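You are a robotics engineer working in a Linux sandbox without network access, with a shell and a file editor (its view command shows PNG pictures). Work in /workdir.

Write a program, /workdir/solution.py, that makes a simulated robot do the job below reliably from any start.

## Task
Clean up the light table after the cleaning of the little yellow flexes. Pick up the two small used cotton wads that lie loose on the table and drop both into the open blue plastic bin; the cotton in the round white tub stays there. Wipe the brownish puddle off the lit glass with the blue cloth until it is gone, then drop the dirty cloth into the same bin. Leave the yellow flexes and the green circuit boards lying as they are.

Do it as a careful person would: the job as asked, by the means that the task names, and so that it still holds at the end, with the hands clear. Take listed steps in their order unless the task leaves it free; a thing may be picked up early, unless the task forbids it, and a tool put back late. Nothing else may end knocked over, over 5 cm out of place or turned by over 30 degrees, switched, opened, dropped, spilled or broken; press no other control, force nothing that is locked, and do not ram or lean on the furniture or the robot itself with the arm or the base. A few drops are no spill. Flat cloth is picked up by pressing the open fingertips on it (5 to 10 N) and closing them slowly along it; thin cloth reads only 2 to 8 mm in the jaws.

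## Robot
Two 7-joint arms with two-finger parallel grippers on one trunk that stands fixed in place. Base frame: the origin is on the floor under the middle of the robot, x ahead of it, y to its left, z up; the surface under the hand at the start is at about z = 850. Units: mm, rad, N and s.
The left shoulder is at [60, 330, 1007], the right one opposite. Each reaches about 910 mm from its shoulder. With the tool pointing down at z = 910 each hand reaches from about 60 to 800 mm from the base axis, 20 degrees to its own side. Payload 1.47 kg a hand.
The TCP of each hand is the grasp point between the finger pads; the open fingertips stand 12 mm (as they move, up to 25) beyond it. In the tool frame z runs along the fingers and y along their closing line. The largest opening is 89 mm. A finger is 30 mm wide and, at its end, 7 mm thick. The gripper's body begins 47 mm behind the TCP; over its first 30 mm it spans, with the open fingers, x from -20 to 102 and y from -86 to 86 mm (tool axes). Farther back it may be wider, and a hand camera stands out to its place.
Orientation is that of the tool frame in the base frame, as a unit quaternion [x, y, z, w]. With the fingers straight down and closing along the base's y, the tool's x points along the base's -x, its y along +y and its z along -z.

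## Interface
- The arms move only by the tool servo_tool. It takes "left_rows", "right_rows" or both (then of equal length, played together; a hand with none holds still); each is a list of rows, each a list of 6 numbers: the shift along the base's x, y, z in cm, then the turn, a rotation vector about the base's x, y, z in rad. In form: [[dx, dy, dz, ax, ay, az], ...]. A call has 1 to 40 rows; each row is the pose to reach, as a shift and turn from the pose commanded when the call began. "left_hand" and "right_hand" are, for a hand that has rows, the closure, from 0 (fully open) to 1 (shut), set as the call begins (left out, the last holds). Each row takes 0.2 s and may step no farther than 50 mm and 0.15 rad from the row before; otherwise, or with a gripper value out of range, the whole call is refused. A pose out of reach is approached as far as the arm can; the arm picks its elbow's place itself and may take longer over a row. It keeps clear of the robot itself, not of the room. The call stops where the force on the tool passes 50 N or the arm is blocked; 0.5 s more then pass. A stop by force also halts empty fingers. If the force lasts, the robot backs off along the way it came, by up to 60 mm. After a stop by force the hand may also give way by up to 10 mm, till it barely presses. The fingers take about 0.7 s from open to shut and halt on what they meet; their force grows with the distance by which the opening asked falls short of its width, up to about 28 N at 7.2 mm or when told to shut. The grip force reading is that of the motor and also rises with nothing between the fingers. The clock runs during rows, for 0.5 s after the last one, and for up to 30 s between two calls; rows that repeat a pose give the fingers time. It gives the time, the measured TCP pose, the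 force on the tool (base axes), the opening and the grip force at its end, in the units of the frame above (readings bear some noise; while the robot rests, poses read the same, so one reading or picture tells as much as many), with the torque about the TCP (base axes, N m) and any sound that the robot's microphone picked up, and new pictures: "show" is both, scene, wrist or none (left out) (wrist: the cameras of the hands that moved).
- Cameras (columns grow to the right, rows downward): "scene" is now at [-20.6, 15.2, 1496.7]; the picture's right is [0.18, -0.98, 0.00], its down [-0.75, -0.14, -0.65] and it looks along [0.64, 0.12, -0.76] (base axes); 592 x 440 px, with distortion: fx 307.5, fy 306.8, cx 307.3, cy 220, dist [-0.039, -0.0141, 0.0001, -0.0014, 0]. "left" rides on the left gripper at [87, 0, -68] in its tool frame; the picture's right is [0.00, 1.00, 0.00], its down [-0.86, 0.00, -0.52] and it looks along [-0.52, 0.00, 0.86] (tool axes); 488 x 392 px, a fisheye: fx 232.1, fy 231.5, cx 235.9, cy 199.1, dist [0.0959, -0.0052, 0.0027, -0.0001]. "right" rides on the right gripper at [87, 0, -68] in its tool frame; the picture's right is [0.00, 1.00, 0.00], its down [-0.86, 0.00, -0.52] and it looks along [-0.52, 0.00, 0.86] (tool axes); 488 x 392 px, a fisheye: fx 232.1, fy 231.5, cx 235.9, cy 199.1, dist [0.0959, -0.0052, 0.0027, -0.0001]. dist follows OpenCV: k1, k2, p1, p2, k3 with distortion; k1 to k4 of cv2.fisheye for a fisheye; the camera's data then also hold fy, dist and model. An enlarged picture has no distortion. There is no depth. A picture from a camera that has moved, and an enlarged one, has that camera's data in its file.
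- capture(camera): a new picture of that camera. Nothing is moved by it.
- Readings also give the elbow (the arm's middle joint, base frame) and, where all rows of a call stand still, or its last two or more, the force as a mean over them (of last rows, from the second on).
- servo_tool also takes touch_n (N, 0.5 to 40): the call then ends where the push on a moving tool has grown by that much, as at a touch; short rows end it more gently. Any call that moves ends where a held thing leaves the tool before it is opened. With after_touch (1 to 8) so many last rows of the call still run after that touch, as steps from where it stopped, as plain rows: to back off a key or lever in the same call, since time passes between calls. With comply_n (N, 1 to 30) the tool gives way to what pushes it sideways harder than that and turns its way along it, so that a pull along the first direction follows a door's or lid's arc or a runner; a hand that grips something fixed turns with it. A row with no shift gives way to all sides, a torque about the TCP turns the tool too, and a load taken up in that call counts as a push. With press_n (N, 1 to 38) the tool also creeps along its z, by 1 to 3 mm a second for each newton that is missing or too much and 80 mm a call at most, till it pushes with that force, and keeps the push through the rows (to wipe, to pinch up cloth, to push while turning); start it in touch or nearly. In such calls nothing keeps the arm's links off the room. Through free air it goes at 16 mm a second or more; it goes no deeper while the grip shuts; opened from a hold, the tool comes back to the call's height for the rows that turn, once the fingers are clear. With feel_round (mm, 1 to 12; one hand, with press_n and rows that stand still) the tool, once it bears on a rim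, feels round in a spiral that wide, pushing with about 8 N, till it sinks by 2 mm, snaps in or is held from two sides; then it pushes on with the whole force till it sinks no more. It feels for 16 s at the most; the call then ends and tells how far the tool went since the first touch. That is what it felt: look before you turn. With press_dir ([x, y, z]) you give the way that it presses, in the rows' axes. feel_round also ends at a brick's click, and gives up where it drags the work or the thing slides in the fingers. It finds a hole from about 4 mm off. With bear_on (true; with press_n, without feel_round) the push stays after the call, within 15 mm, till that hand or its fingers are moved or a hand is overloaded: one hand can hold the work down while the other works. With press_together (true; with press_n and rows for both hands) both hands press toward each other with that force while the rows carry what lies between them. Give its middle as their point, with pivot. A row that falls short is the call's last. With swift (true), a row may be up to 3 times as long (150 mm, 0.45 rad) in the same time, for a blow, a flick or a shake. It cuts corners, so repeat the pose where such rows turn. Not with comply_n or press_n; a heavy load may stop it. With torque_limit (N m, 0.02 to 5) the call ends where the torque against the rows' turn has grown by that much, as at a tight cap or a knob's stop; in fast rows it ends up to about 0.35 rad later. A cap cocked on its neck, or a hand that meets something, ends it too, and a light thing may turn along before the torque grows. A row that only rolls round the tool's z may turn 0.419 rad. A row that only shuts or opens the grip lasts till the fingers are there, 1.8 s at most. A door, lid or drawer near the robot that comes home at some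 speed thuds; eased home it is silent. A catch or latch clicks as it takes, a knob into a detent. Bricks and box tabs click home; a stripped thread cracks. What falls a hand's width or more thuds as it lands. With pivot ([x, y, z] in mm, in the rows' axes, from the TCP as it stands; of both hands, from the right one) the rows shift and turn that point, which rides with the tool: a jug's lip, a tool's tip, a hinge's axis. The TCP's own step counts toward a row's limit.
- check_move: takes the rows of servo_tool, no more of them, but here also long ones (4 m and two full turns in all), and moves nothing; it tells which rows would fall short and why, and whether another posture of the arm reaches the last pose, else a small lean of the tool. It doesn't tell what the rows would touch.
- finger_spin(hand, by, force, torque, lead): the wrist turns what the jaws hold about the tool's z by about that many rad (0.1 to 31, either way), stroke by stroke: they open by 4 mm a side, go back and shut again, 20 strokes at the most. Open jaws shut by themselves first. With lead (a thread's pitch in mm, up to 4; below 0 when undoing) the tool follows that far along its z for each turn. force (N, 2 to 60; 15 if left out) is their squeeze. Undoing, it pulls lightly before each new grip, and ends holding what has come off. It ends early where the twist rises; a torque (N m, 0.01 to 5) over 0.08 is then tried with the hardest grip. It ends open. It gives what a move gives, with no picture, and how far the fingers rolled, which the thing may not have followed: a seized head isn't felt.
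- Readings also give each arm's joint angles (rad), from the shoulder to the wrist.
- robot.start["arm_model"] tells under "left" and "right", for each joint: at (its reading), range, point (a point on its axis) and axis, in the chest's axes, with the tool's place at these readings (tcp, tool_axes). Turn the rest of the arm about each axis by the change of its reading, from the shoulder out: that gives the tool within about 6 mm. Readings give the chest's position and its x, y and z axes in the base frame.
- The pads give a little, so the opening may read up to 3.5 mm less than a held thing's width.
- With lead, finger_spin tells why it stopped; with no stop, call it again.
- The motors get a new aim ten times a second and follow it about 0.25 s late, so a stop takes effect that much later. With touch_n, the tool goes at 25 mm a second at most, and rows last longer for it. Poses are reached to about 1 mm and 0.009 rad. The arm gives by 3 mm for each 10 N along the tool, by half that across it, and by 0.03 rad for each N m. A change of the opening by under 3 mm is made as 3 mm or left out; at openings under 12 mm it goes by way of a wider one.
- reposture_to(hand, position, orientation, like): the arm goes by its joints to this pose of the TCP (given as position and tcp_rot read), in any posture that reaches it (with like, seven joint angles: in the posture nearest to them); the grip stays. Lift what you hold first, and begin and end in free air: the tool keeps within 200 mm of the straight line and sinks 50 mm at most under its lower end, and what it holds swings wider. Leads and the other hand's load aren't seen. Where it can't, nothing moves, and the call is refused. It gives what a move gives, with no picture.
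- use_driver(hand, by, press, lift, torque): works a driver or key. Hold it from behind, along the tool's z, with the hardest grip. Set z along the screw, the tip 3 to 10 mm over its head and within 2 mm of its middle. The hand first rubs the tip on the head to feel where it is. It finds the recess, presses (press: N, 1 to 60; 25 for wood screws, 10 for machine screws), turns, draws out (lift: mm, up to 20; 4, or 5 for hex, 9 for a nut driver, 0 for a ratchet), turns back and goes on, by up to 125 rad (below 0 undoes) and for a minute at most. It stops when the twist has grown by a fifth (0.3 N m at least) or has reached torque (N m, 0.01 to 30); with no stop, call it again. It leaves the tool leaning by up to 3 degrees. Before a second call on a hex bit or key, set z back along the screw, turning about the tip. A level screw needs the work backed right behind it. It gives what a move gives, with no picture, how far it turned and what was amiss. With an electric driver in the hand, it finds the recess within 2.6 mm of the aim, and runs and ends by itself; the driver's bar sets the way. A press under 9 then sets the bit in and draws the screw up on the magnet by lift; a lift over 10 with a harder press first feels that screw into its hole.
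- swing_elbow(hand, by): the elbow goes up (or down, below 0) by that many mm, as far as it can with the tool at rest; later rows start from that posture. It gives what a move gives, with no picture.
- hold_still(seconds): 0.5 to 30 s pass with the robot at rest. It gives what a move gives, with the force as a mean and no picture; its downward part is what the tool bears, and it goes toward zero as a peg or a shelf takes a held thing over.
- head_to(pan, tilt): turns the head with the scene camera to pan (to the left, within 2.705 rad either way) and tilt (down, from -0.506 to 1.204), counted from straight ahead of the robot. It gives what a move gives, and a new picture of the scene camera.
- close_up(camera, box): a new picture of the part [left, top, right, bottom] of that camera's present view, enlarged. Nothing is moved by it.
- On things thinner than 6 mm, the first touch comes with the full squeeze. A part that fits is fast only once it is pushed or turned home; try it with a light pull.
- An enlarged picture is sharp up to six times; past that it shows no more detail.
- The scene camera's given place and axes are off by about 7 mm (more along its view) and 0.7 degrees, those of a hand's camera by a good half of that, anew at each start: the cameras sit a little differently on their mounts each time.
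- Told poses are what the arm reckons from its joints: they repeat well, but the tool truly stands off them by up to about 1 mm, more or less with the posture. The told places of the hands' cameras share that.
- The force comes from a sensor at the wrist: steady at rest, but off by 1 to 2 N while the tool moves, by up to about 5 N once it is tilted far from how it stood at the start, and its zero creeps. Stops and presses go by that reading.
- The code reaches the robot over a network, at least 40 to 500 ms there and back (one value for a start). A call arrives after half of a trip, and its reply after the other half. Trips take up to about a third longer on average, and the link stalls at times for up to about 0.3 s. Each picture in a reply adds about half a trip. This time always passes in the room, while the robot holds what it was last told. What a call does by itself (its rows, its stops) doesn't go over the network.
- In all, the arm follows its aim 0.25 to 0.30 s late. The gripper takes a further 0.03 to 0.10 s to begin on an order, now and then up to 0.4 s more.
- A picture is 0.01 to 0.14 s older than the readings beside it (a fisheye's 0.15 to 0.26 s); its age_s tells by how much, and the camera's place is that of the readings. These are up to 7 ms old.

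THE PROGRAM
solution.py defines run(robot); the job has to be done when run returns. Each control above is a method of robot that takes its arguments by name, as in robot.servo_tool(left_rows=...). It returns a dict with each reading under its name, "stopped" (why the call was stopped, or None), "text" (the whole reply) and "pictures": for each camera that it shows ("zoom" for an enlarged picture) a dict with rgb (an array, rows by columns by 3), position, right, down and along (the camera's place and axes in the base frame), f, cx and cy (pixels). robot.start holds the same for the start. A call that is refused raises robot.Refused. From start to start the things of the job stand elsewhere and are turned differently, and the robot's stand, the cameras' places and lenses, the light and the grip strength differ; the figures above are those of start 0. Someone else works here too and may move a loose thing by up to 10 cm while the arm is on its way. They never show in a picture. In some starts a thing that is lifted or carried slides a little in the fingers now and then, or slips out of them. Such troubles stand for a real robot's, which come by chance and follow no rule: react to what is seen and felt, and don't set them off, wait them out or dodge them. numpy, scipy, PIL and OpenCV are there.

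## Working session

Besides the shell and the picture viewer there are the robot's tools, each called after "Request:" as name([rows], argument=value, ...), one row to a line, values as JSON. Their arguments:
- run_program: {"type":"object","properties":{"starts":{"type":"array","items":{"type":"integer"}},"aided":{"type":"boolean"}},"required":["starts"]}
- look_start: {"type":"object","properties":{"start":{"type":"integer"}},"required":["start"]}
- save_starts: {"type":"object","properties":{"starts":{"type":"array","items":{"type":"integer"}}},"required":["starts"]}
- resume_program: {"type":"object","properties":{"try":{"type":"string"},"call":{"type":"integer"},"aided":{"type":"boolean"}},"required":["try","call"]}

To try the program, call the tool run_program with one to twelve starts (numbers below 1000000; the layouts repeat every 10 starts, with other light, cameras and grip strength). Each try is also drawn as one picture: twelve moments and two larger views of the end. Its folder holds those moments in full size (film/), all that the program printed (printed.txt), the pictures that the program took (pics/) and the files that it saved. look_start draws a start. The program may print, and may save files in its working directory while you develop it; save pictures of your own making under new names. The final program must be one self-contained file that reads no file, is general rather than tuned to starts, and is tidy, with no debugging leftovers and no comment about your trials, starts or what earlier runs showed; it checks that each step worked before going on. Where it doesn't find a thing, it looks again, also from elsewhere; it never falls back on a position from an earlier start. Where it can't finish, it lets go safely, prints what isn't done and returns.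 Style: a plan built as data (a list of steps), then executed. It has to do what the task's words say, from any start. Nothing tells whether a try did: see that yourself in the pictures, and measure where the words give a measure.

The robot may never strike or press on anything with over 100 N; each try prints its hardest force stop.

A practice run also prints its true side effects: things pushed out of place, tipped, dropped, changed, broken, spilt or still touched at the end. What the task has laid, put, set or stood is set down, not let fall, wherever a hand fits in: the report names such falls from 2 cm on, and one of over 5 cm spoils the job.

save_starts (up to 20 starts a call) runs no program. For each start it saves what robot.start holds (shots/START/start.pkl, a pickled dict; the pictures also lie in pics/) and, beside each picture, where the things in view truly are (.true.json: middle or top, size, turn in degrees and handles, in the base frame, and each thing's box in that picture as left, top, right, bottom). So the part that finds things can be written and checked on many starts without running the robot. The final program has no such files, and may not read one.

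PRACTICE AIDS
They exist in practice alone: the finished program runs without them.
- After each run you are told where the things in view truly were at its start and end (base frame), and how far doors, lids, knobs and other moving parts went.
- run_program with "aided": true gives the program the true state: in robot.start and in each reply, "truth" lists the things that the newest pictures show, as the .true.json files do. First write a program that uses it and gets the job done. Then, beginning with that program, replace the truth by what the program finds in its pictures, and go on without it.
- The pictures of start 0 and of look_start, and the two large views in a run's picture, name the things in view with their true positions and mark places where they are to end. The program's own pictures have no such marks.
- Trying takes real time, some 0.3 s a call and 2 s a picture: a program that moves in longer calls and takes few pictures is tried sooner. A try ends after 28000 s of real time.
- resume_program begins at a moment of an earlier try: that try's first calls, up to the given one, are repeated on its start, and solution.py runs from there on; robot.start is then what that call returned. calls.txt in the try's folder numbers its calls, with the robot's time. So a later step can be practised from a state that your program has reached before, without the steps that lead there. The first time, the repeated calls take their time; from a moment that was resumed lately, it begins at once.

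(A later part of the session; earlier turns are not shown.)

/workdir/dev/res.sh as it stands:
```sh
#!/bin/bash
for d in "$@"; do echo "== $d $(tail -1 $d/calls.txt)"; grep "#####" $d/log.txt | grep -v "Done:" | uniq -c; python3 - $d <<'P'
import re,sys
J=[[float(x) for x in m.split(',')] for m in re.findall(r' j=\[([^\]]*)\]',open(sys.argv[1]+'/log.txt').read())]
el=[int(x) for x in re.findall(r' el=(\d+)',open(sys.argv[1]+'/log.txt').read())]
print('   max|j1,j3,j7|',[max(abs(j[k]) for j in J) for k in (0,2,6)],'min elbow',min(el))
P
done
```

Request:
run_program(starts=[21,22,23,25,27,28], aided=true)

```text
start 21: the program ran to its end; ended at 466 s after 224 calls; force stops 0; side effects: none; picture: runs/023_start21/film.png
truly, at the start (base frame, mm): used cotton wad middle [530.0, -111.0, 853.0]; parts bin middle [361.0, 245.0, 912.0], turned 22.0 degrees; cotton wad middle [608.0, 210.0, 854.0]; microfibre cloth middle [343.0, -152.0, 851.0], its own corners [[266.0, -78.0, 851.0], [270.0, -225.0, 851.0], [417.0, -225.0, 851.0], [413.0, -78.0, 851.0]], 100% lying open; curled end of the flex middle [539.0, -325.0, 856.0], turned to 1.3 degrees (shut 0.0, open 80.0); clear flex box middle [555.0, -310.0, 864.0], turned -90.0 degrees; curled end of the flex middle [573.0, -323.0, 856.0], turned to 1.3 degrees (shut 0.0, open 80.0); middle of the flex middle [572.0, -310.0, 854.0], turned to 0.0 degrees (shut 0.0, open 80.0); driver flex middle [571.0, -297.0, 854.0], turned -87.0 degrees
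truly, at the end (base frame, mm): parts bin middle [361.0, 245.0, 912.0], turned 22.0 degrees; cotton wad middle [372.0, 221.0, 858.0]; microfibre cloth middle [347.0, -152.0, 859.0], its own corners [[304.0, -94.0, 851.0], [312.0, -211.0, 851.0], [368.0, -219.0, 851.0], [353.0, -92.0, 852.0]], 34% lying open; driver flex middle [499.0, 614.0, 850.0], turned -18.0 degrees; curled end of the flex middle [539.0, -325.0, 856.0], turned to 1.3 degrees (shut 0.0, open 80.0); middle of the flex middle [512.0, 610.0, 850.0], turned to 0.0 degrees (shut 0.0, open 80.0); curled end of the flex middle [524.0, 606.0, 852.0], turned to 1.3 degrees (shut 0.0, open 80.0); middle of the flex middle [540.0, -312.0, 854.0], turned to 0.0 degrees (shut 0.0, open 80.0); driver flex middle [541.0, -299.0, 854.0], turned -94.0 degrees; clear flex box middle [555.0, -310.0, 864.0], turned -90.0 degrees
truly, parts that move: curled end of the flex turns from 0 (shut) to 80 (open) degrees: 1.3 at the start, 1.3 to 1.3 on the way, 1.3 at the end; curled end of the flex turns from 0 (shut) to 80 (open) degrees: 1.3 at the start, 1.3 to 1.3 on the way, 1.3 at the end; middle of the flex turns from 0 (shut) to 80 (open) degrees: 0 at the start, 0 to 0 on the way, 0 at the end; middle of the flex turns from 0 (shut) to 80 (open) degrees: 0 at the start, 0 to 0 on the way, 0 at the end; curled end of the flex turns from 0 (shut) to 80 (open) degrees: 1.3 at the start, 1.3 to 1.3 on the way, 1.3 at the end; middle of the flex turns from 0 (shut) to 80 (open) degrees: 0 at the start, 0 to 0 on the way, 0 at the end; curled end of the flex turns from 0 (shut) to 80 (open) degrees: 1.3 at the start, 1.3 to 1.3 on the way, 1.3 at the end; tweezer leg turns from 0 (shut) to 4 (open) degrees: -0 at the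 start, -0 to -0 on the way, -0 at the end
Done: the bin is found.
Done: the first cotton wad is in the bin.
Done: the second cotton wad is in the bin.
Done: the puddle is wiped off the glass.
Setback: the bin has moved.
Setback: the bin's place is unsure.
Setback: the bin's place is unsure.
Setback: the bin's place is unsure.
Setback: the bin's place is unsure.
Setback: the bin's place is unsure.
NOT done: the cloth is in the bin.
Done: the hands are clear.

start 22: the program ran to its end; ended at 345 s after 135 calls; force stops 0; side effects: none; picture: runs/023_start22/film.png
truly, at the start (base frame, mm): used cotton wad middle [530.0, -111.0, 853.0]; parts bin middle [341.0, 223.0, 912.0], turned 129.0 degrees; cotton wad middle [608.0, 210.0, 854.0]; microfibre cloth middle [343.0, -152.0, 851.0], its own corners [[266.0, -78.0, 851.0], [270.0, -225.0, 851.0], [417.0, -225.0, 851.0], [413.0, -78.0, 851.0]], 100% lying open; curled end of the flex middle [539.0, -325.0, 856.0], turned to 1.3 degrees (shut 0.0, open 80.0); middle of the flex middle [540.0, -312.0, 854.0], turned to 0.0 degrees (shut 0.0, open 80.0); clear flex box middle [555.0, -310.0, 864.0], turned -90.0 degrees; curled end of the flex middle [573.0, -323.0, 856.0], turned to 1.3 degrees (shut 0.0, open 80.0); middle of the flex middle [572.0, -310.0, 854.0], turned to 0.0 degrees (shut 0.0, open 80.0); driver flex middle [571.0, -297.0, 854.0], turned -87.0 degrees; driver flex middle [597.0, 254.0, 850.0], turned -28.0 degrees; middle of the flex middle [608.0, 247.0, 850.0], turned to 0.0 degrees (shut 0.0, open 80.0); curled end of the flex middle [620.0, 241.0, 852.0], turned to 1.3 degrees (shut 0.0, open 80.0)
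truly, at the end (base frame, mm): used cotton wad middle [283.0, 182.0, 859.0]; parts bin middle [341.0, 223.0, 912.0], turned 129.0 degrees; cotton wad middle [369.0, 226.0, 860.0]; microfibre cloth middle [337.0, 223.0, 866.0], its own corners [[385.0, 281.0, 855.0], [300.0, 235.0, 856.0], [314.0, 151.0, 856.0], [398.0, 239.0, 855.0]], 39% lying open; curled end of the flex middle [539.0, -325.0, 856.0], turned to 1.3 degrees (shut 0.0, open 80.0); curled end of the flex middle [524.0, 606.0, 852.0], turned to 1.3 degrees (shut 0.0, open 80.0); middle of the flex middle [540.0, -312.0, 854.0], turned to 0.0 degrees (shut 0.0, open 80.0); driver flex middle [541.0, -299.0, 854.0], turned -94.0 degrees; clear flex box middle [555.0, -310.0, 864.0], turned -90.0 degrees
truly, parts that move: curled end of the flex turns from 0 (shut) to 80 (open) degrees: 1.3 at the start, 1.3 to 1.3 on the way, 1.3 at the end; middle of the flex turns from 0 (shut) to 80 (open) degrees: 0 at the start, 0 to 0 on the way, 0 at the end; curled end of the flex turns from 0 (shut) to 80 (open) degrees: 1.3 at the start, 1.3 to 1.3 on the way, 1.3 at the end; middle of the flex turns from 0 (shut) to 80 (open) degrees: 0 at the start, 0 to 0 on the way, 0 at the end; middle of the flex turns from 0 (shut) to 80 (open) degrees: 0 at the start, 0 to 0 on the way, 0 at the end; curled end of the flex turns from 0 (shut) to 80 (open) degrees: 1.3 at the start, 1.3 to 1.3 on the way, 1.3 at the end; middle of the flex turns from 0 (shut) to 80 (open) degrees: 0 at the start, 0 to 0 on the way, 0 at the end; curled end of the flex turns from 0 (shut) to 80 (open) degrees: 1.3 at the start, 1.3 to 1.3 on the way, 1.3 at the end
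Done: the bin is found.
Done: the first cotton wad is in the bin.
Done: the second cotton wad is in the bin.
Done: the puddle is wiped off the glass.
Done: the cloth is in the bin.
Done: the hands are clear.

start 23: the program ran to its end; ended at 275 s after 135 calls; force stops 0; side effects: none; picture: runs/023_start23/film.png
truly, at the start (base frame, mm): used cotton wad middle [530.0, -111.0, 853.0]; parts bin middle [380.0, 60.0, 912.0], turned 11.0 degrees; cotton wad middle [608.0, 210.0, 854.0]; microfibre cloth middle [343.0, -152.0, 851.0], its own corners [[266.0, -78.0, 851.0], [270.0, -225.0, 851.0], [417.0, -225.0, 851.0], [413.0, -78.0, 851.0]], 100% lying open
truly, at the end (base frame, mm): parts bin middle [380.0, 60.0, 912.0], turned 11.0 degrees; cotton wad middle [361.0, 36.0, 858.0]; microfibre cloth middle [391.0, 64.0, 864.0], its own corners [[351.0, 134.0, 855.0], [374.0, 1.0, 855.0], [395.0, -4.0, 855.0], [401.0, 122.0, 855.0]], 32% lying open; driver flex middle [499.0, 614.0, 850.0], turned -18.0 degrees; curled end of the flex middle [539.0, -325.0, 856.0], turned to 1.3 degrees (shut 0.0, open 80.0); middle of the flex middle [512.0, 610.0, 850.0], turned to 0.0 degrees (shut 0.0, open 80.0); curled end of the flex middle [524.0, 606.0, 852.0], turned to 1.3 degrees (shut 0.0, open 80.0); middle of the flex middle [540.0, -312.0, 854.0], turned to 0.0 degrees (shut 0.0, open 80.0); driver flex middle [541.0, -299.0, 854.0], turned -94.0 degrees; clear flex box middle [555.0, -310.0, 864.0], turned -90.0 degrees
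truly, parts that move: middle of the flex turns from 0 (shut) to 80 (open) degrees: 0 at the start, 0 to 0 on the way, 0 at the end; curled end of the flex turns from 0 (shut) to 80 (open) degrees: 1.3 at the start, 1.3 to 1.3 on the way, 1.3 at the end; curled end of the flex turns from 0 (shut) to 80 (open) degrees: 1.3 at the start, 1.3 to 1.3 on the way, 1.3 at the end; middle of the flex turns from 0 (shut) to 80 (open) degrees: 0 at the start, 0 to 0 on the way, 0 at the end; curled end of the flex turns from 0 (shut) to 80 (open) degrees: 1.3 at the start, 1.3 to 1.3 on the way, 1.3 at the end; middle of the flex turns from 0 (shut) to 80 (open) degrees: 0 at the start, 0 to 0 on the way, 0 at the end; middle of the flex turns from 0 (shut) to 80 (open) degrees: 0 at the start, 0 to 0 on the way, 0 at the end; curled end of the flex turns from 0 (shut) to 80 (open) degrees: 1.3 at the start, 1.3 to 1.3 on the way, 1.3 at the end
Done: the bin is found.
Done: the first cotton wad is in the bin.
Done: the second cotton wad is in the bin.
Done: the puddle is wiped off the glass.
Done: the cloth is in the bin.
Done: the hands are clear.

start 25: the program ran to its end; ended at 366 s after 192 calls; force stops 0; side effects: none; picture: runs/023_start25/film.png
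truly, at the start (base frame, mm): used cotton wad middle [530.0, -61.0, 853.0]; parts bin middle [572.0, 355.0, 912.0], turned -141.0 degrees; cotton wad middle [666.0, 250.0, 854.0]; microfibre cloth middle [343.0, -102.0, 851.0], its own corners [[266.0, -28.0, 851.0], [270.0, -175.0, 851.0], [417.0, -175.0, 851.0], [413.0, -28.0, 851.0]], 100% lying open
truly, at the end (base frame, mm): parts bin middle [572.0, 355.0, 912.0], turned -141.0 degrees; cotton wad middle [550.0, 392.0, 859.0]; microfibre cloth middle [583.0, 345.0, 867.0], its own corners [[531.0, 397.0, 855.0], [601.0, 295.0, 855.0], [644.0, 302.0, 855.0], [559.0, 396.0, 856.0]], 34% lying open
truly, parts that move: curled end of the flex turns from 0 (shut) to 80 (open) degrees: 1.3 at the start, 1.3 to 1.4 on the way, 1.4 at the end; middle of the flex turns from 0 (shut) to 80 (open) degrees: 0 at the start, 0 to 0 on the way, 0 at the end; tweezer leg turns from 0 (shut) to 4 (open) degrees: -0 at the start, -0 to -0 on the way, -0 at the end; middle of the flex turns from 0 (shut) to 80 (open) degrees: 0 at the start, 0 to 0 on the way, 0 at the end; middle of the flex turns from 0 (shut) to 80 (open) degrees: 0 at the start, 0 to 0 on the way, 0 at the end; curled end of the flex turns from 0 (shut) to 80 (open) degrees: 1.3 at the start, 1.3 to 1.3 on the way, 1.3 at the end; curled end of the flex turns from 0 (shut) to 80 (open) degrees: 1.3 at the start, 1.3 to 1.3 on the way, 1.3 at the end; solvent dish slides from 0 (shut) to 6 (open) mm: -0 at the start, -0 to -0 on the way, -0 at the end
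Done: the bin is found.
Setback: the wad is not to be seen in the bin.
Done: the first cotton wad is in the bin.
Done: the second cotton wad is in the bin.
Done: the puddle is wiped off the glass.
Done: the cloth is in the bin.
Done: the hands are clear.

start 27: the program ran to its end; ended at 454 s after 191 calls; force stops 0; side effects: none; picture: runs/023_start27/film.png
truly, at the start (base frame, mm): used cotton wad middle [530.0, -161.0, 853.0]; parts bin middle [310.0, 216.0, 912.0], turned 23.0 degrees; cotton wad middle [608.0, 160.0, 854.0]; microfibre cloth middle [343.0, -202.0, 851.0], its own corners [[266.0, -128.0, 851.0], [270.0, -275.0, 851.0], [417.0, -275.0, 851.0], [413.0, -128.0, 851.0]], 100% lying open; curled end of the flex middle [539.0, -375.0, 856.0], turned to 1.3 degrees (shut 0.0, open 80.0); clear flex box middle [555.0, -360.0, 864.0], turned -90.0 degrees; driver flex middle [571.0, -347.0, 854.0], turned -87.0 degrees; middle of the flex middle [572.0, -360.0, 854.0], turned to 0.0 degrees (shut 0.0, open 80.0); curled end of the flex middle [573.0, -373.0, 856.0], turned to 1.3 degrees (shut 0.0, open 80.0); driver flex middle [597.0, 204.0, 850.0], turned -28.0 degrees; middle of the flex middle [608.0, 197.0, 850.0], turned to 0.0 degrees (shut 0.0, open 80.0); curled end of the flex middle [620.0, 191.0, 852.0], turned to 1.3 degrees (shut 0.0, open 80.0)
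truly, at the end (base frame, mm): used cotton wad middle [309.0, 261.0, 857.0]; parts bin middle [310.0, 216.0, 912.0], turned 23.0 degrees; cotton wad middle [332.0, 172.0, 862.0]; microfibre cloth middle [299.0, 222.0, 864.0], its own corners [[307.0, 155.0, 855.0], [350.0, 183.0, 855.0], [297.0, 302.0, 855.0], [267.0, 254.0, 855.0]], 37% lying open; driver flex middle [499.0, 564.0, 850.0], turned -18.0 degrees; middle of the flex middle [512.0, 560.0, 850.0], turned to 0.0 degrees (shut 0.0, open 80.0); curled end of the flex middle [539.0, -375.0, 856.0], turned to 1.3 degrees (shut 0.0, open 80.0); curled end of the flex middle [524.0, 556.0, 852.0], turned to 1.3 degrees (shut 0.0, open 80.0); middle of the flex middle [540.0, -362.0, 854.0], turned to 0.0 degrees (shut 0.0, open 80.0); driver flex middle [541.0, -349.0, 854.0], turned -94.0 degrees; clear flex box middle [555.0, -360.0, 864.0], turned -90.0 degrees; curled end of the flex middle [573.0, -373.0, 856.0], turned to 1.3 degrees (shut 0.0, open 80.0); middle of the flex middle [572.0, -360.0, 854.0], turned to 0.0 degrees (shut 0.0, open 80.0); driver flex middle [571.0, -347.0, 854.0], turned -87.0 degrees
truly, parts that move: curled end of the flex turns from 0 (shut) to 80 (open) degrees: 1.3 at the start, 1.3 to 1.3 on the way, 1.3 at the end; middle of the flex turns from 0 (shut) to 80 (open) degrees: 0 at the start, 0 to 0 on the way, 0 at the end; curled end of the flex turns from 0 (shut) to 80 (open) degrees: 1.3 at the start, 1.3 to 1.3 on the way, 1.3 at the end; middle of the flex turns from 0 (shut) to 80 (open) degrees: 0 at the start, 0 to 0 on the way, 0 at the end; curled end of the flex turns from 0 (shut) to 80 (open) degrees: 1.3 at the start, 1.3 to 1.3 on the way, 1.3 at the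 end; middle of the flex turns from 0 (shut) to 80 (open) degrees: 0 at the start, 0 to 0 on the way, 0 at the end; curled end of the flex turns from 0 (shut) to 80 (open) degrees: 1.3 at the start, 1.3 to 1.3 on the way, 1.3 at the end; middle of the flex turns from 0 (shut) to 80 (open) degrees: 0 at the start, 0 to 0 on the way, 0 at the end
Done: the bin is found.
Done: the first cotton wad is in the bin.
Setback: the wad is not to be seen in the bin.
Done: the second cotton wad is in the bin.
Done: the puddle is wiped off the glass.
Done: the cloth is in the bin.
Done: the hands are clear.

start 28: the program ran to its end; ended at 301 s after 148 calls; force stops 0; side effects: none; picture: runs/023_start28/film.png
truly, at the start (base frame, mm): used cotton wad middle [530.0, -211.0, 853.0]; parts bin middle [262.0, 62.0, 912.0], turned 8.0 degrees; cotton wad middle [608.0, 110.0, 854.0]; microfibre cloth middle [343.0, -252.0, 851.0], its own corners [[266.0, -178.0, 851.0], [270.0, -325.0, 851.0], [417.0, -325.0, 851.0], [413.0, -178.0, 851.0]], 100% lying open
truly, at the end (base frame, mm): used cotton wad middle [219.0, 93.0, 858.0]; parts bin middle [262.0, 62.0, 912.0], turned 8.0 degrees; cotton wad middle [245.0, 25.0, 858.0]; microfibre cloth middle [255.0, 70.0, 869.0], its own corners [[229.0, -9.0, 855.0], [302.0, 54.0, 855.0], [276.0, 134.0, 855.0], [230.0, 115.0, 855.0]], 36% lying open; driver flex middle [499.0, 514.0, 850.0], turned -18.0 degrees; middle of the flex middle [512.0, 510.0, 850.0], turned to 0.0 degrees (shut 0.0, open 80.0); curled end of the flex middle [525.0, 506.0, 852.0], turned to 1.3 degrees (shut 0.0, open 80.0); curled end of the flex middle [539.0, -425.0, 856.0], turned to 1.3 degrees (shut 0.0, open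 80.0); middle of the flex middle [540.0, -412.0, 854.0], turned to 0.0 degrees (shut 0.0, open 80.0); driver flex middle [541.0, -399.0, 854.0], turned -94.0 degrees; clear flex box middle [555.0, -410.0, 864.0], turned -90.0 degrees; curled end of the flex middle [573.0, -423.0, 856.0], turned to 1.3 degrees (shut 0.0, open 80.0); middle of the flex middle [572.0, -410.0, 854.0], turned to 0.0 degrees (shut 0.0, open 80.0); driver flex middle [571.0, -397.0, 854.0], turned -87.0 degrees; notched circuit board middle [564.0, 522.0, 851.0], turned -79.0 degrees
truly, parts that move: middle of the flex turns from 0 (shut) to 80 (open) degrees: 0 at the start, 0 to 0 on the way, 0 at the end; curled end of the flex turns from 0 (shut) to 80 (open) degrees: 1.3 at the start, 1.3 to 1.3 on the way, 1.3 at the end; curled end of the flex turns from 0 (shut) to 80 (open) degrees: 1.3 at the start, 1.3 to 1.3 on the way, 1.3 at the end; curled end of the flex turns from 0 (shut) to 80 (open) degrees: 1.3 at the start, 1.3 to 1.3 on the way, 1.3 at the end; curled end of the flex turns from 0 (shut) to 80 (open) degrees: 1.3 at the start, 1.3 to 1.3 on the way, 1.3 at the end; tweezer leg turns from 0 (shut) to 4 (open) degrees: -0 at the start, -0 to -0 on the way, -0 at the end; solvent dish slides from 0 (shut) to 6 (open) mm: -0 at the start, -0 to -0 on the way, -0 at the end; dispenser lid turns from 0 (shut) to 115 (open) degrees: 115 at the start, 115 to 115 on the way, 115 at the end
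Done: the bin is found.
Setback: the wad is not to be seen in the bin.
Done: the first cotton wad is in the bin.
Done: the second cotton wad is in the bin.
Done: the puddle is wiped off the glass.
Done: the cloth is in the bin.
Done: the hands are clear.
```

```bash
cd /workdir; ls runs | tail -20; dev/res.sh runs/023_*; wc -l src/*
```

```text
016_start5
017_start5
018_start21
018_start22
018_start23
018_start25
018_start26
018_start27
018_start28
018_start30
019_start8
020_start21
021_start0
022_start21
023_start21
023_start22
023_start23
023_start25
023_start27
023_start28
== runs/023_start21 224 465.9 s servo_tool
      1 ##### Setback: the bin has moved.
      5 ##### Setback: the bin's place is unsure.
      1 ##### NOT done: the cloth is in the bin.
   max|j1,j3,j7| [0.9, 0.9, 1.9] min elbow 1159
== runs/023_start22 135 344.7 s servo_tool
   max|j1,j3,j7| [1.0, 0.9, 2.1] min elbow 1226
== runs/023_start23 135 275.3 s swing_elbow
   max|j1,j3,j7| [0.8, 1.1, 1.6] min elbow 1200
== runs/023_start25 192 366.3 s reposture_to
      1 ##### Setback: the wad is not to be seen in the bin.
   max|j1,j3,j7| [2.8, 2.9, 2.4] min elbow 1172
== runs/023_start27 191 453.9 s swing_elbow
      1 ##### Setback: the wad is not to be seen in the bin.
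   max|j1,j3,j7| [1.0, 0.8, 1.8] min elbow 1171
== runs/023_start28 148 301.4 s servo_tool
      1 ##### Setback: the wad is not to be seen in the bin.
   max|j1,j3,j7| [0.9, 1.1, 1.9] min elbow 1210
   27 src/10_head.py
   91 src/20_pictures.py
   69 src/30_wads.py
  139 src/40_bin.py
   26 src/50_glass.py
  147 src/60_geometry.py
  198 src/65_planning.py
  190 src/70_body.py
  419 src/80_job.py
   33 src/90_plan.py
 1339 total
```

```bash
cd /workdir; cat src/10_head.py src/20_pictures.py src/30_wads.py src/40_bin.py
```

```text
"""Clean up the light table: bin the two loose cotton wads, wipe up the puddle, bin the cloth.

Lengths are in mm, angles in rad and forces in N; places are in the robot's base frame.
"""
import contextlib
import functools
import itertools
import math
from collections import namedtuple
from itertools import product

import cv2
import numpy as np
from scipy import ndimage
from scipy.optimize import minimize
from scipy.spatial import cKDTree
from scipy.spatial.transform import Rotation

TABLE = 850.0                   # height of the glass and of the mat before it
WAD_COUNT = 2
WAD_Z = TABLE + 4               # height of a lying wad's middle
BIN_LENGTH, BIN_WIDTH, BIN_HEIGHT = 235.0, 150.0, 125.0
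BIN_WALL = 11.0                 # thickness of its walls with their ledge
BIN_LIP = 62.0                  # height of the bin's low front wall
RIM = TABLE + BIN_HEIGHT
GLASS_CELL = 1.5                # grain of the maps of the glass


# ---------------------------------------------------------------- pictures

def project(pic, points):
    """Columns and rows at which a picture shows these points; far negative if out of its view."""
    ray = np.asarray(points, float) - pic["position"]
    x, y, z = ray @ pic["right"], ray @ pic["down"], ray @ pic["along"]
    off = np.maximum(np.hypot(x, y), 1e-9)
    angle = np.arctan2(off, z)
    k = pic.get("dist")
    if pic.get("model") == "fisheye":
        in_view = angle < 1.08
        a2 = angle ** 2
        radius = angle * (1 + a2 * (k[0] + a2 * (k[1] + a2 * (k[2] + a2 * k[3]))))
        u, v = x / off * radius, y / off * radius
    else:
        in_view = angle < 0.95
        depth = np.where(in_view, z, 1e9)
        u, v = x / depth, y / depth
        if k is not None:
            r2 = u * u + v * v
            gain = 1 + r2 * (k[0] + r2 * (k[1] + r2 * k[4]))
            u, v = (u * gain + 2 * k[2] * u * v + k[3] * (r2 + 2 * u * u),
                    v * gain + 2 * k[3] * u * v + k[2] * (r2 + 2 * v * v))
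    return (np.where(in_view, pic["f"] * u + pic["cx"], -999.0),
            np.where(in_view, pic.get("fy", pic["f"]) * v + pic["cy"], -999.0))


def in_the_clear(pic, u, v):
    """Which pixels are free of what a hand's camera sees of the hand itself, and of its blind corners."""
    rows, columns = pic["rgb"].shape[:2]
    if pic.get("model") != "fisheye":
        return np.ones(np.shape(u), bool)
    return (v < 0.57 * rows) & (np.hypot(u - columns / 2, v - rows / 2) < 0.54 * columns)


def tones(rgb):
    """Log brightness, redness and blueness: differences of these do not depend on the exposure."""
    red, green, blue = np.moveaxis(np.log(rgb.astype(np.float32) + 6), -1, 0)
    return np.dstack([(red + green + blue) / 3, red - green, blue - green])


def disc(radius):
    size = 2 * int(round(radius)) + 1
    return cv2.getStructuringElement(cv2.MORPH_ELLIPSE, (size, size))


def opened(mask, radius):
    return cv2.morphologyEx(mask.astype(np.uint8), cv2.MORPH_OPEN, disc(radius)) > 0


def grown(mask, radius):
    return cv2.distanceTransform((~mask).astype(np.uint8), cv2.DIST_L2, 5) <= radius


def blobs(mask, least):
    """The connected parts of a mask that have at least so many cells, the largest first."""
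    _, labels, stats, _ = cv2.connectedComponentsWithStats(mask.astype(np.uint8))
    order = 1 + np.argsort(-stats[1:, cv2.CC_STAT_AREA])
    return [labels == k for k in order if stats[k, cv2.CC_STAT_AREA] >= least]


def at_height(xy, z):
    xy = np.asarray(xy, float)
    return np.concatenate([xy, np.full(xy.shape[:-1] + (1,), float(z))], axis=-1)


class TopView:
    """A picture redrawn on a level plane, in square cells, about a given middle."""

    def __init__(self, pic, middle, half, cell, z=TABLE):
        axes = [m + np.arange(-h, h, cell) for m, h in zip(middle, np.broadcast_to(half, 2))]
        self.xy = np.dstack(np.meshgrid(*axes, indexing="ij"))
        self.cell = cell
        u, v = (a.astype(np.float32) for a in project(pic, at_height(self.xy, z)))
        rows, columns = pic["rgb"].shape[:2]
        self.seen = (u > 0) & (v > 0) & (u < columns - 1) & (v < rows - 1) & in_the_clear(pic, u, v)
        self.rgb = cv2.remap(pic["rgb"], u, v, cv2.INTER_LINEAR, borderMode=cv2.BORDER_REPLICATE)
        self.tones = cv2.GaussianBlur(tones(self.rgb), (0, 0), max(0.8, 0.7 / cell))

    def lit(self):
        """Where the lit glass shows."""
        light = self.tones[..., 0]
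        level = np.percentile(light[self.seen], 97) if self.seen.any() else 0.0
        return self.seen & (light > max(level - 0.42, math.log(115))) & (self.tones[..., 1] > -0.2)

    def sample(self, layer, xy):
        """The values of a layer at these places; nought outside the view."""
        cells = (np.asarray(xy) - self.xy[0, 0]) / self.cell
        return ndimage.map_coordinates(layer.astype(np.float32), np.moveaxis(cells, -1, 0), order=0)


# ---------------------------------------------------------------- finding the wads

Wad = namedtuple("Wad", "middle points contrast width length fill")
RING = 19.0                     # a circle this far from a wad's middle lies wholly on its background


def stands_out(patch, background, lit):
    """How unlike a grey patch its background is: lit, much darker, or coloured. From 1 on it counts.

    Cotton in the white tub has none of these round it.
    """
    light, red, blue = np.moveaxis(background - patch, -1, 0)
    return np.maximum.reduce([lit * light / 0.14, -light / 0.55, -blue / 0.18, -red / 0.25])


def find_wads(view):
    """The loose cotton wads in a top view, the clearest first."""
    kernel = disc(4.5 / view.cell).astype(np.float32)
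    inner = cv2.filter2D(view.tones, -1, kernel / kernel.sum())
    lit = view.lit()
    angles = np.arange(16) * math.pi / 8
    ring = np.rint(RING / view.cell * np.c_[np.cos(angles), np.sin(angles)]).astype(int)
    contrast = np.partition([stands_out(inner, np.roll(view.tones, -step, (0, 1)), np.roll(lit, -step, (0, 1)))
                             for step in ring], 1, axis=0)[1]
    light, red, blue = np.moveaxis(inner, -1, 0)
    grey = (light > math.log(42)) & (np.abs(red + 0.03) < 0.17) & (blue > -0.02) & (blue < 0.48)
    whole = ~grown(np.pad(~view.seen, 1, constant_values=True), RING / view.cell + 3)[1:-1, 1:-1]
    wads = []
    for core in blobs((contrast > 1) & grey & whole, 8 / view.cell ** 2):
        centre = ndimage.maximum_position(ndimage.distance_transform_edt(core))
        wad = cut_out(view, centre, inner[centre], ring, lit, contrast[centre])
        if (wad and 14 <= wad.width <= 30 and 17 <= wad.length <= min(38, 2 * wad.width)
                and 0.55 < wad.fill < 0.84 and not has_stalk(view, wad, lit)
                and all(np.linalg.norm(wad.middle - other.middle) > 12 for other in wads)):
            wads.append(wad)
    return sorted(wads, key=lambda wad: -wad.contrast)


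def cut_out(view, centre, colour, ring, lit, contrast):
    """Part a grey patch from its background and measure it."""
    reach = np.abs(ring).max() + 2
    window = tuple(slice(c - reach, c + reach + 1) for c in centre)
    near = view.tones[window]
    on_ring = tuple((ring + reach).T)
    backgrounds = near[on_ring][stands_out(colour, near[on_ring], lit[window][on_ring]) > 1]
    like_patch = np.linalg.norm(near - colour, axis=-1)
    like_background = np.linalg.norm(near[:, :, None] - backgrounds, axis=-1).min(axis=-1)
    labels, _ = ndimage.label(opened(ndimage.binary_fill_holes(like_patch < like_background), 2.5 / view.cell))
    if not labels[reach, reach]:
        return None
    mask = labels == labels[reach, reach]
    points = view.xy[window][mask]
    width, length = np.sort(cv2.minAreaRect(points.astype(np.float32))[1]) + view.cell
    return Wad(points.mean(axis=0), points, float(contrast), width, length,
               len(points) * view.cell ** 2 / (width * length))


def has_stalk(view, patch, lit):
    """Whether a thin stick leads away from a patch, which makes it the head of a swab."""
    light = view.tones[..., 0]
    thin = cv2.morphologyEx(light, cv2.MORPH_BLACKHAT, disc(4 / view.cell)) > 0.25
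    thin &= grown(lit, 5 / view.cell)
    for angle in np.arange(0, 2 * math.pi, 0.05):
        along = patch.middle + np.arange(20, 45)[:, None] * [math.cos(angle), math.sin(angle)]
        if view.sample(thin, along).mean() > 0.85:
            return True
    return False


# ---------------------------------------------------------------- finding the bin and the cloth

def bin_blue(tone):
    _, red, blue = np.moveaxis(tone, -1, 0)
    return (blue > 0.5) & (blue - red > 0.75) & (blue + 0.56 * red > 0.33)


def cloth_blue(tone):
    light, red, blue = np.moveaxis(tone, -1, 0)
    return (light > 3.5) & (blue > 0.34) & (red < -0.26) & (blue - red > 0.64) & ~bin_blue(tone)


class Bin:
    """The bin's place on the table; its heading points along it, out of its low end."""

    def __init__(self, x, y, heading):
        self.middle, self.heading = np.array([x, y]), heading
        self.axes = np.array([[math.cos(heading), math.sin(heading)], [-math.sin(heading), math.cos(heading)]])

    def local(self, xy):
        return (np.asarray(xy)[..., :2] - self.middle) @ self.axes.T

    def world(self, local):
        return np.asarray(local) @ self.axes + self.middle

    def is_near(self, other, distance):
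        return (np.linalg.norm(other.middle - self.middle) < distance
                and abs(math.sin(other.heading - self.heading)) < 0.2)

    def holds(self, xy, margin=0.0):
        return (np.abs(self.local(xy)) < np.array([BIN_LENGTH, BIN_WIDTH]) / 2 + margin).all(axis=-1)

    def distance(self, points):
        """Distance of points from the bin's walls."""
        beyond = np.abs(self.local(points)) - np.array([BIN_LENGTH, BIN_WIDTH]) / 2
        level = np.linalg.norm(np.maximum(beyond, 0), axis=-1) + np.maximum(-beyond.max(axis=-1) - BIN_WALL, 0)
        return np.hypot(level, np.maximum(points[..., 2] - RIM, 0))

    def hides(self, eye, points):
        """Which points the bin hides from an eye."""
        sight = points + np.linspace(0, 1, 60).reshape((-1,) + (1,) * points.ndim) * (eye - points)
        return (self.holds(sight, 5) & (sight[..., 2] < RIM)).any(axis=0)

    def faces(self):
        """Outlines of the four walls."""
        corners = self.world(np.array([[1, 1], [-1, 1], [-1, -1], [1, -1]]) * [BIN_LENGTH / 2, BIN_WIDTH / 2])
        share = np.linspace(0, 1, 7)[:-1, None]
        loops = [at_height(corners, TABLE)]
        for k, top in enumerate([RIM, RIM, RIM, TABLE + BIN_LIP]):
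            a, b = corners[k], corners[(k + 1) % 4]
            loops.append(np.array([[*a, TABLE], [*b, TABLE], [*b, top], [*a, top]]))
        loops = np.array(loops)
        edges = loops[:, :, None] + share * (np.roll(loops, -1, axis=1) - loops)[:, :, None]
        return edges.reshape(len(loops), -1, 3)


def point_at(pic, u, v, z):
    """Where the ray through a pixel meets a height."""
    def miss(xy):
        column, row = project(pic, at_height(xy, z))
        return (column - u) ** 2 + (row - v) ** 2
    ahead = pic["position"] + pic["along"] * (z - pic["position"][2]) / pic["along"][2]
    simplex = ahead[:2] + np.array([[0, 0], [60, 0], [0, 60]])
    return minimize(miss, ahead[:2], method="Nelder-Mead", options={"initial_simplex": simplex}).x


class BinFit:
    """The bin's outline laid over the deep blue of a picture.

    A place is x, y, heading, and how much farther off the camera is than it is said to be.
    """

    def __init__(self, pic):
        self.pic = pic
        tone = cv2.GaussianBlur(tones(pic["rgb"]), (0, 0), 1.2)
        v, u = np.indices(tone.shape[:2])
        clear = in_the_clear(pic, u, v)
        parts = blobs(opened(bin_blue(tone) & clear, 2), 1200)
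        self.blue = bin_blue(tone) & clear & (grown(parts[0], 25) if parts else False)
        self.worth = np.where(self.blue, 1.0, -1.0 * (clear & ~opened(cloth_blue(tone), 2))).astype(np.float32)

    def misfit(self, place):
        """From -1 for a perfect fit upward."""
        toward = np.r_[place[:2], RIM] - self.pic["position"]
        outline = Bin(*place[:3]).faces() + place[3] * toward / np.linalg.norm(toward)
        drawn = np.zeros(self.worth.shape, np.uint8)
        for u, v in zip(*project(self.pic, outline)):
            if (u > -900).sum() > 2:
                cv2.fillPoly(drawn, [np.rint(np.c_[u, v][u > -900] * 16).astype(np.int32)], 1, shift=4)
        return 3e-5 * place[3] ** 2 - float(self.worth[drawn > 0].sum()) / max(self.blue.sum(), 1)

    def refine(self, place, stride):
        simplex = np.vstack([place, place + np.diag([stride, stride, stride / 100, 5])])
        return minimize(self.misfit, place, method="Nelder-Mead",
                        options={"initial_simplex": simplex, "xatol": 0.2, "fatol": 2e-4})


def find_bin(pic):
    """The bin in a picture that shows all of it, or None."""
    fit = BinFit(pic)
    if not fit.blue.any():
        return None
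    row, column = ndimage.center_of_mass(fit.blue)
    middle = point_at(pic, column, row, TABLE + BIN_HEIGHT / 2)
    guesses = sorted((np.r_[middle, heading, 0] for heading in np.arange(16) * math.pi / 8), key=fit.misfit)[:4]
    best = min((fit.refine(guess, 20) for guess in guesses), key=lambda result: result.fun)
    best = min((fit.refine(best.x + [0, 0, turn, 0], 6) for turn in (0, math.pi)), key=lambda result: result.fun)
    return Bin(*best.x[:3]) if best.fun < -0.7 else None


def bin_is_at(pic, bin_):
    """Whether a picture of a part of the bin agrees with its known place."""
    fit, place = BinFit(pic), np.r_[bin_.middle, bin_.heading, 0]
    known, best = fit.misfit(place), fit.refine(place, 8)
    return known < -0.55 and (known < best.fun + 0.05 or np.linalg.norm(best.x[:2] - bin_.middle) < 22)


def find_cloth(view, least=2000):
    """The places that the cloth covers in a top view, or None."""
    mask = cv2.morphologyEx((cloth_blue(view.tones) & view.seen).astype(np.uint8), cv2.MORPH_CLOSE, disc(2))
    parts = blobs(opened(mask, 6 / view.cell), least / view.cell ** 2)
    return view.xy[ndimage.binary_fill_holes(parts[0])] if parts else None


def wads_on_floor(view, floor):
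    """How many wads lie on the bin's floor: they are the only grey things there."""
    light, red, blue = np.moveaxis(view.tones, -1, 0)
    grey = floor & (blue - red < 0.5) & (light > np.median(light[floor]) - 0.1)
    return sum(1 + (part.sum() * view.cell ** 2 > 520) for part in blobs(opened(grey, 3), 100))


def cloth_on_floor(view, floor):
    """Whether the cloth lies on the bin's floor, whose blue is much deeper."""
    _, red, blue = np.moveaxis(view.tones, -1, 0)
    depth = blue - red
    paler = floor & (depth < np.percentile(depth[floor], 75) - 0.2)
    return opened(paler, 3).sum() * view.cell ** 2 > 3000
```

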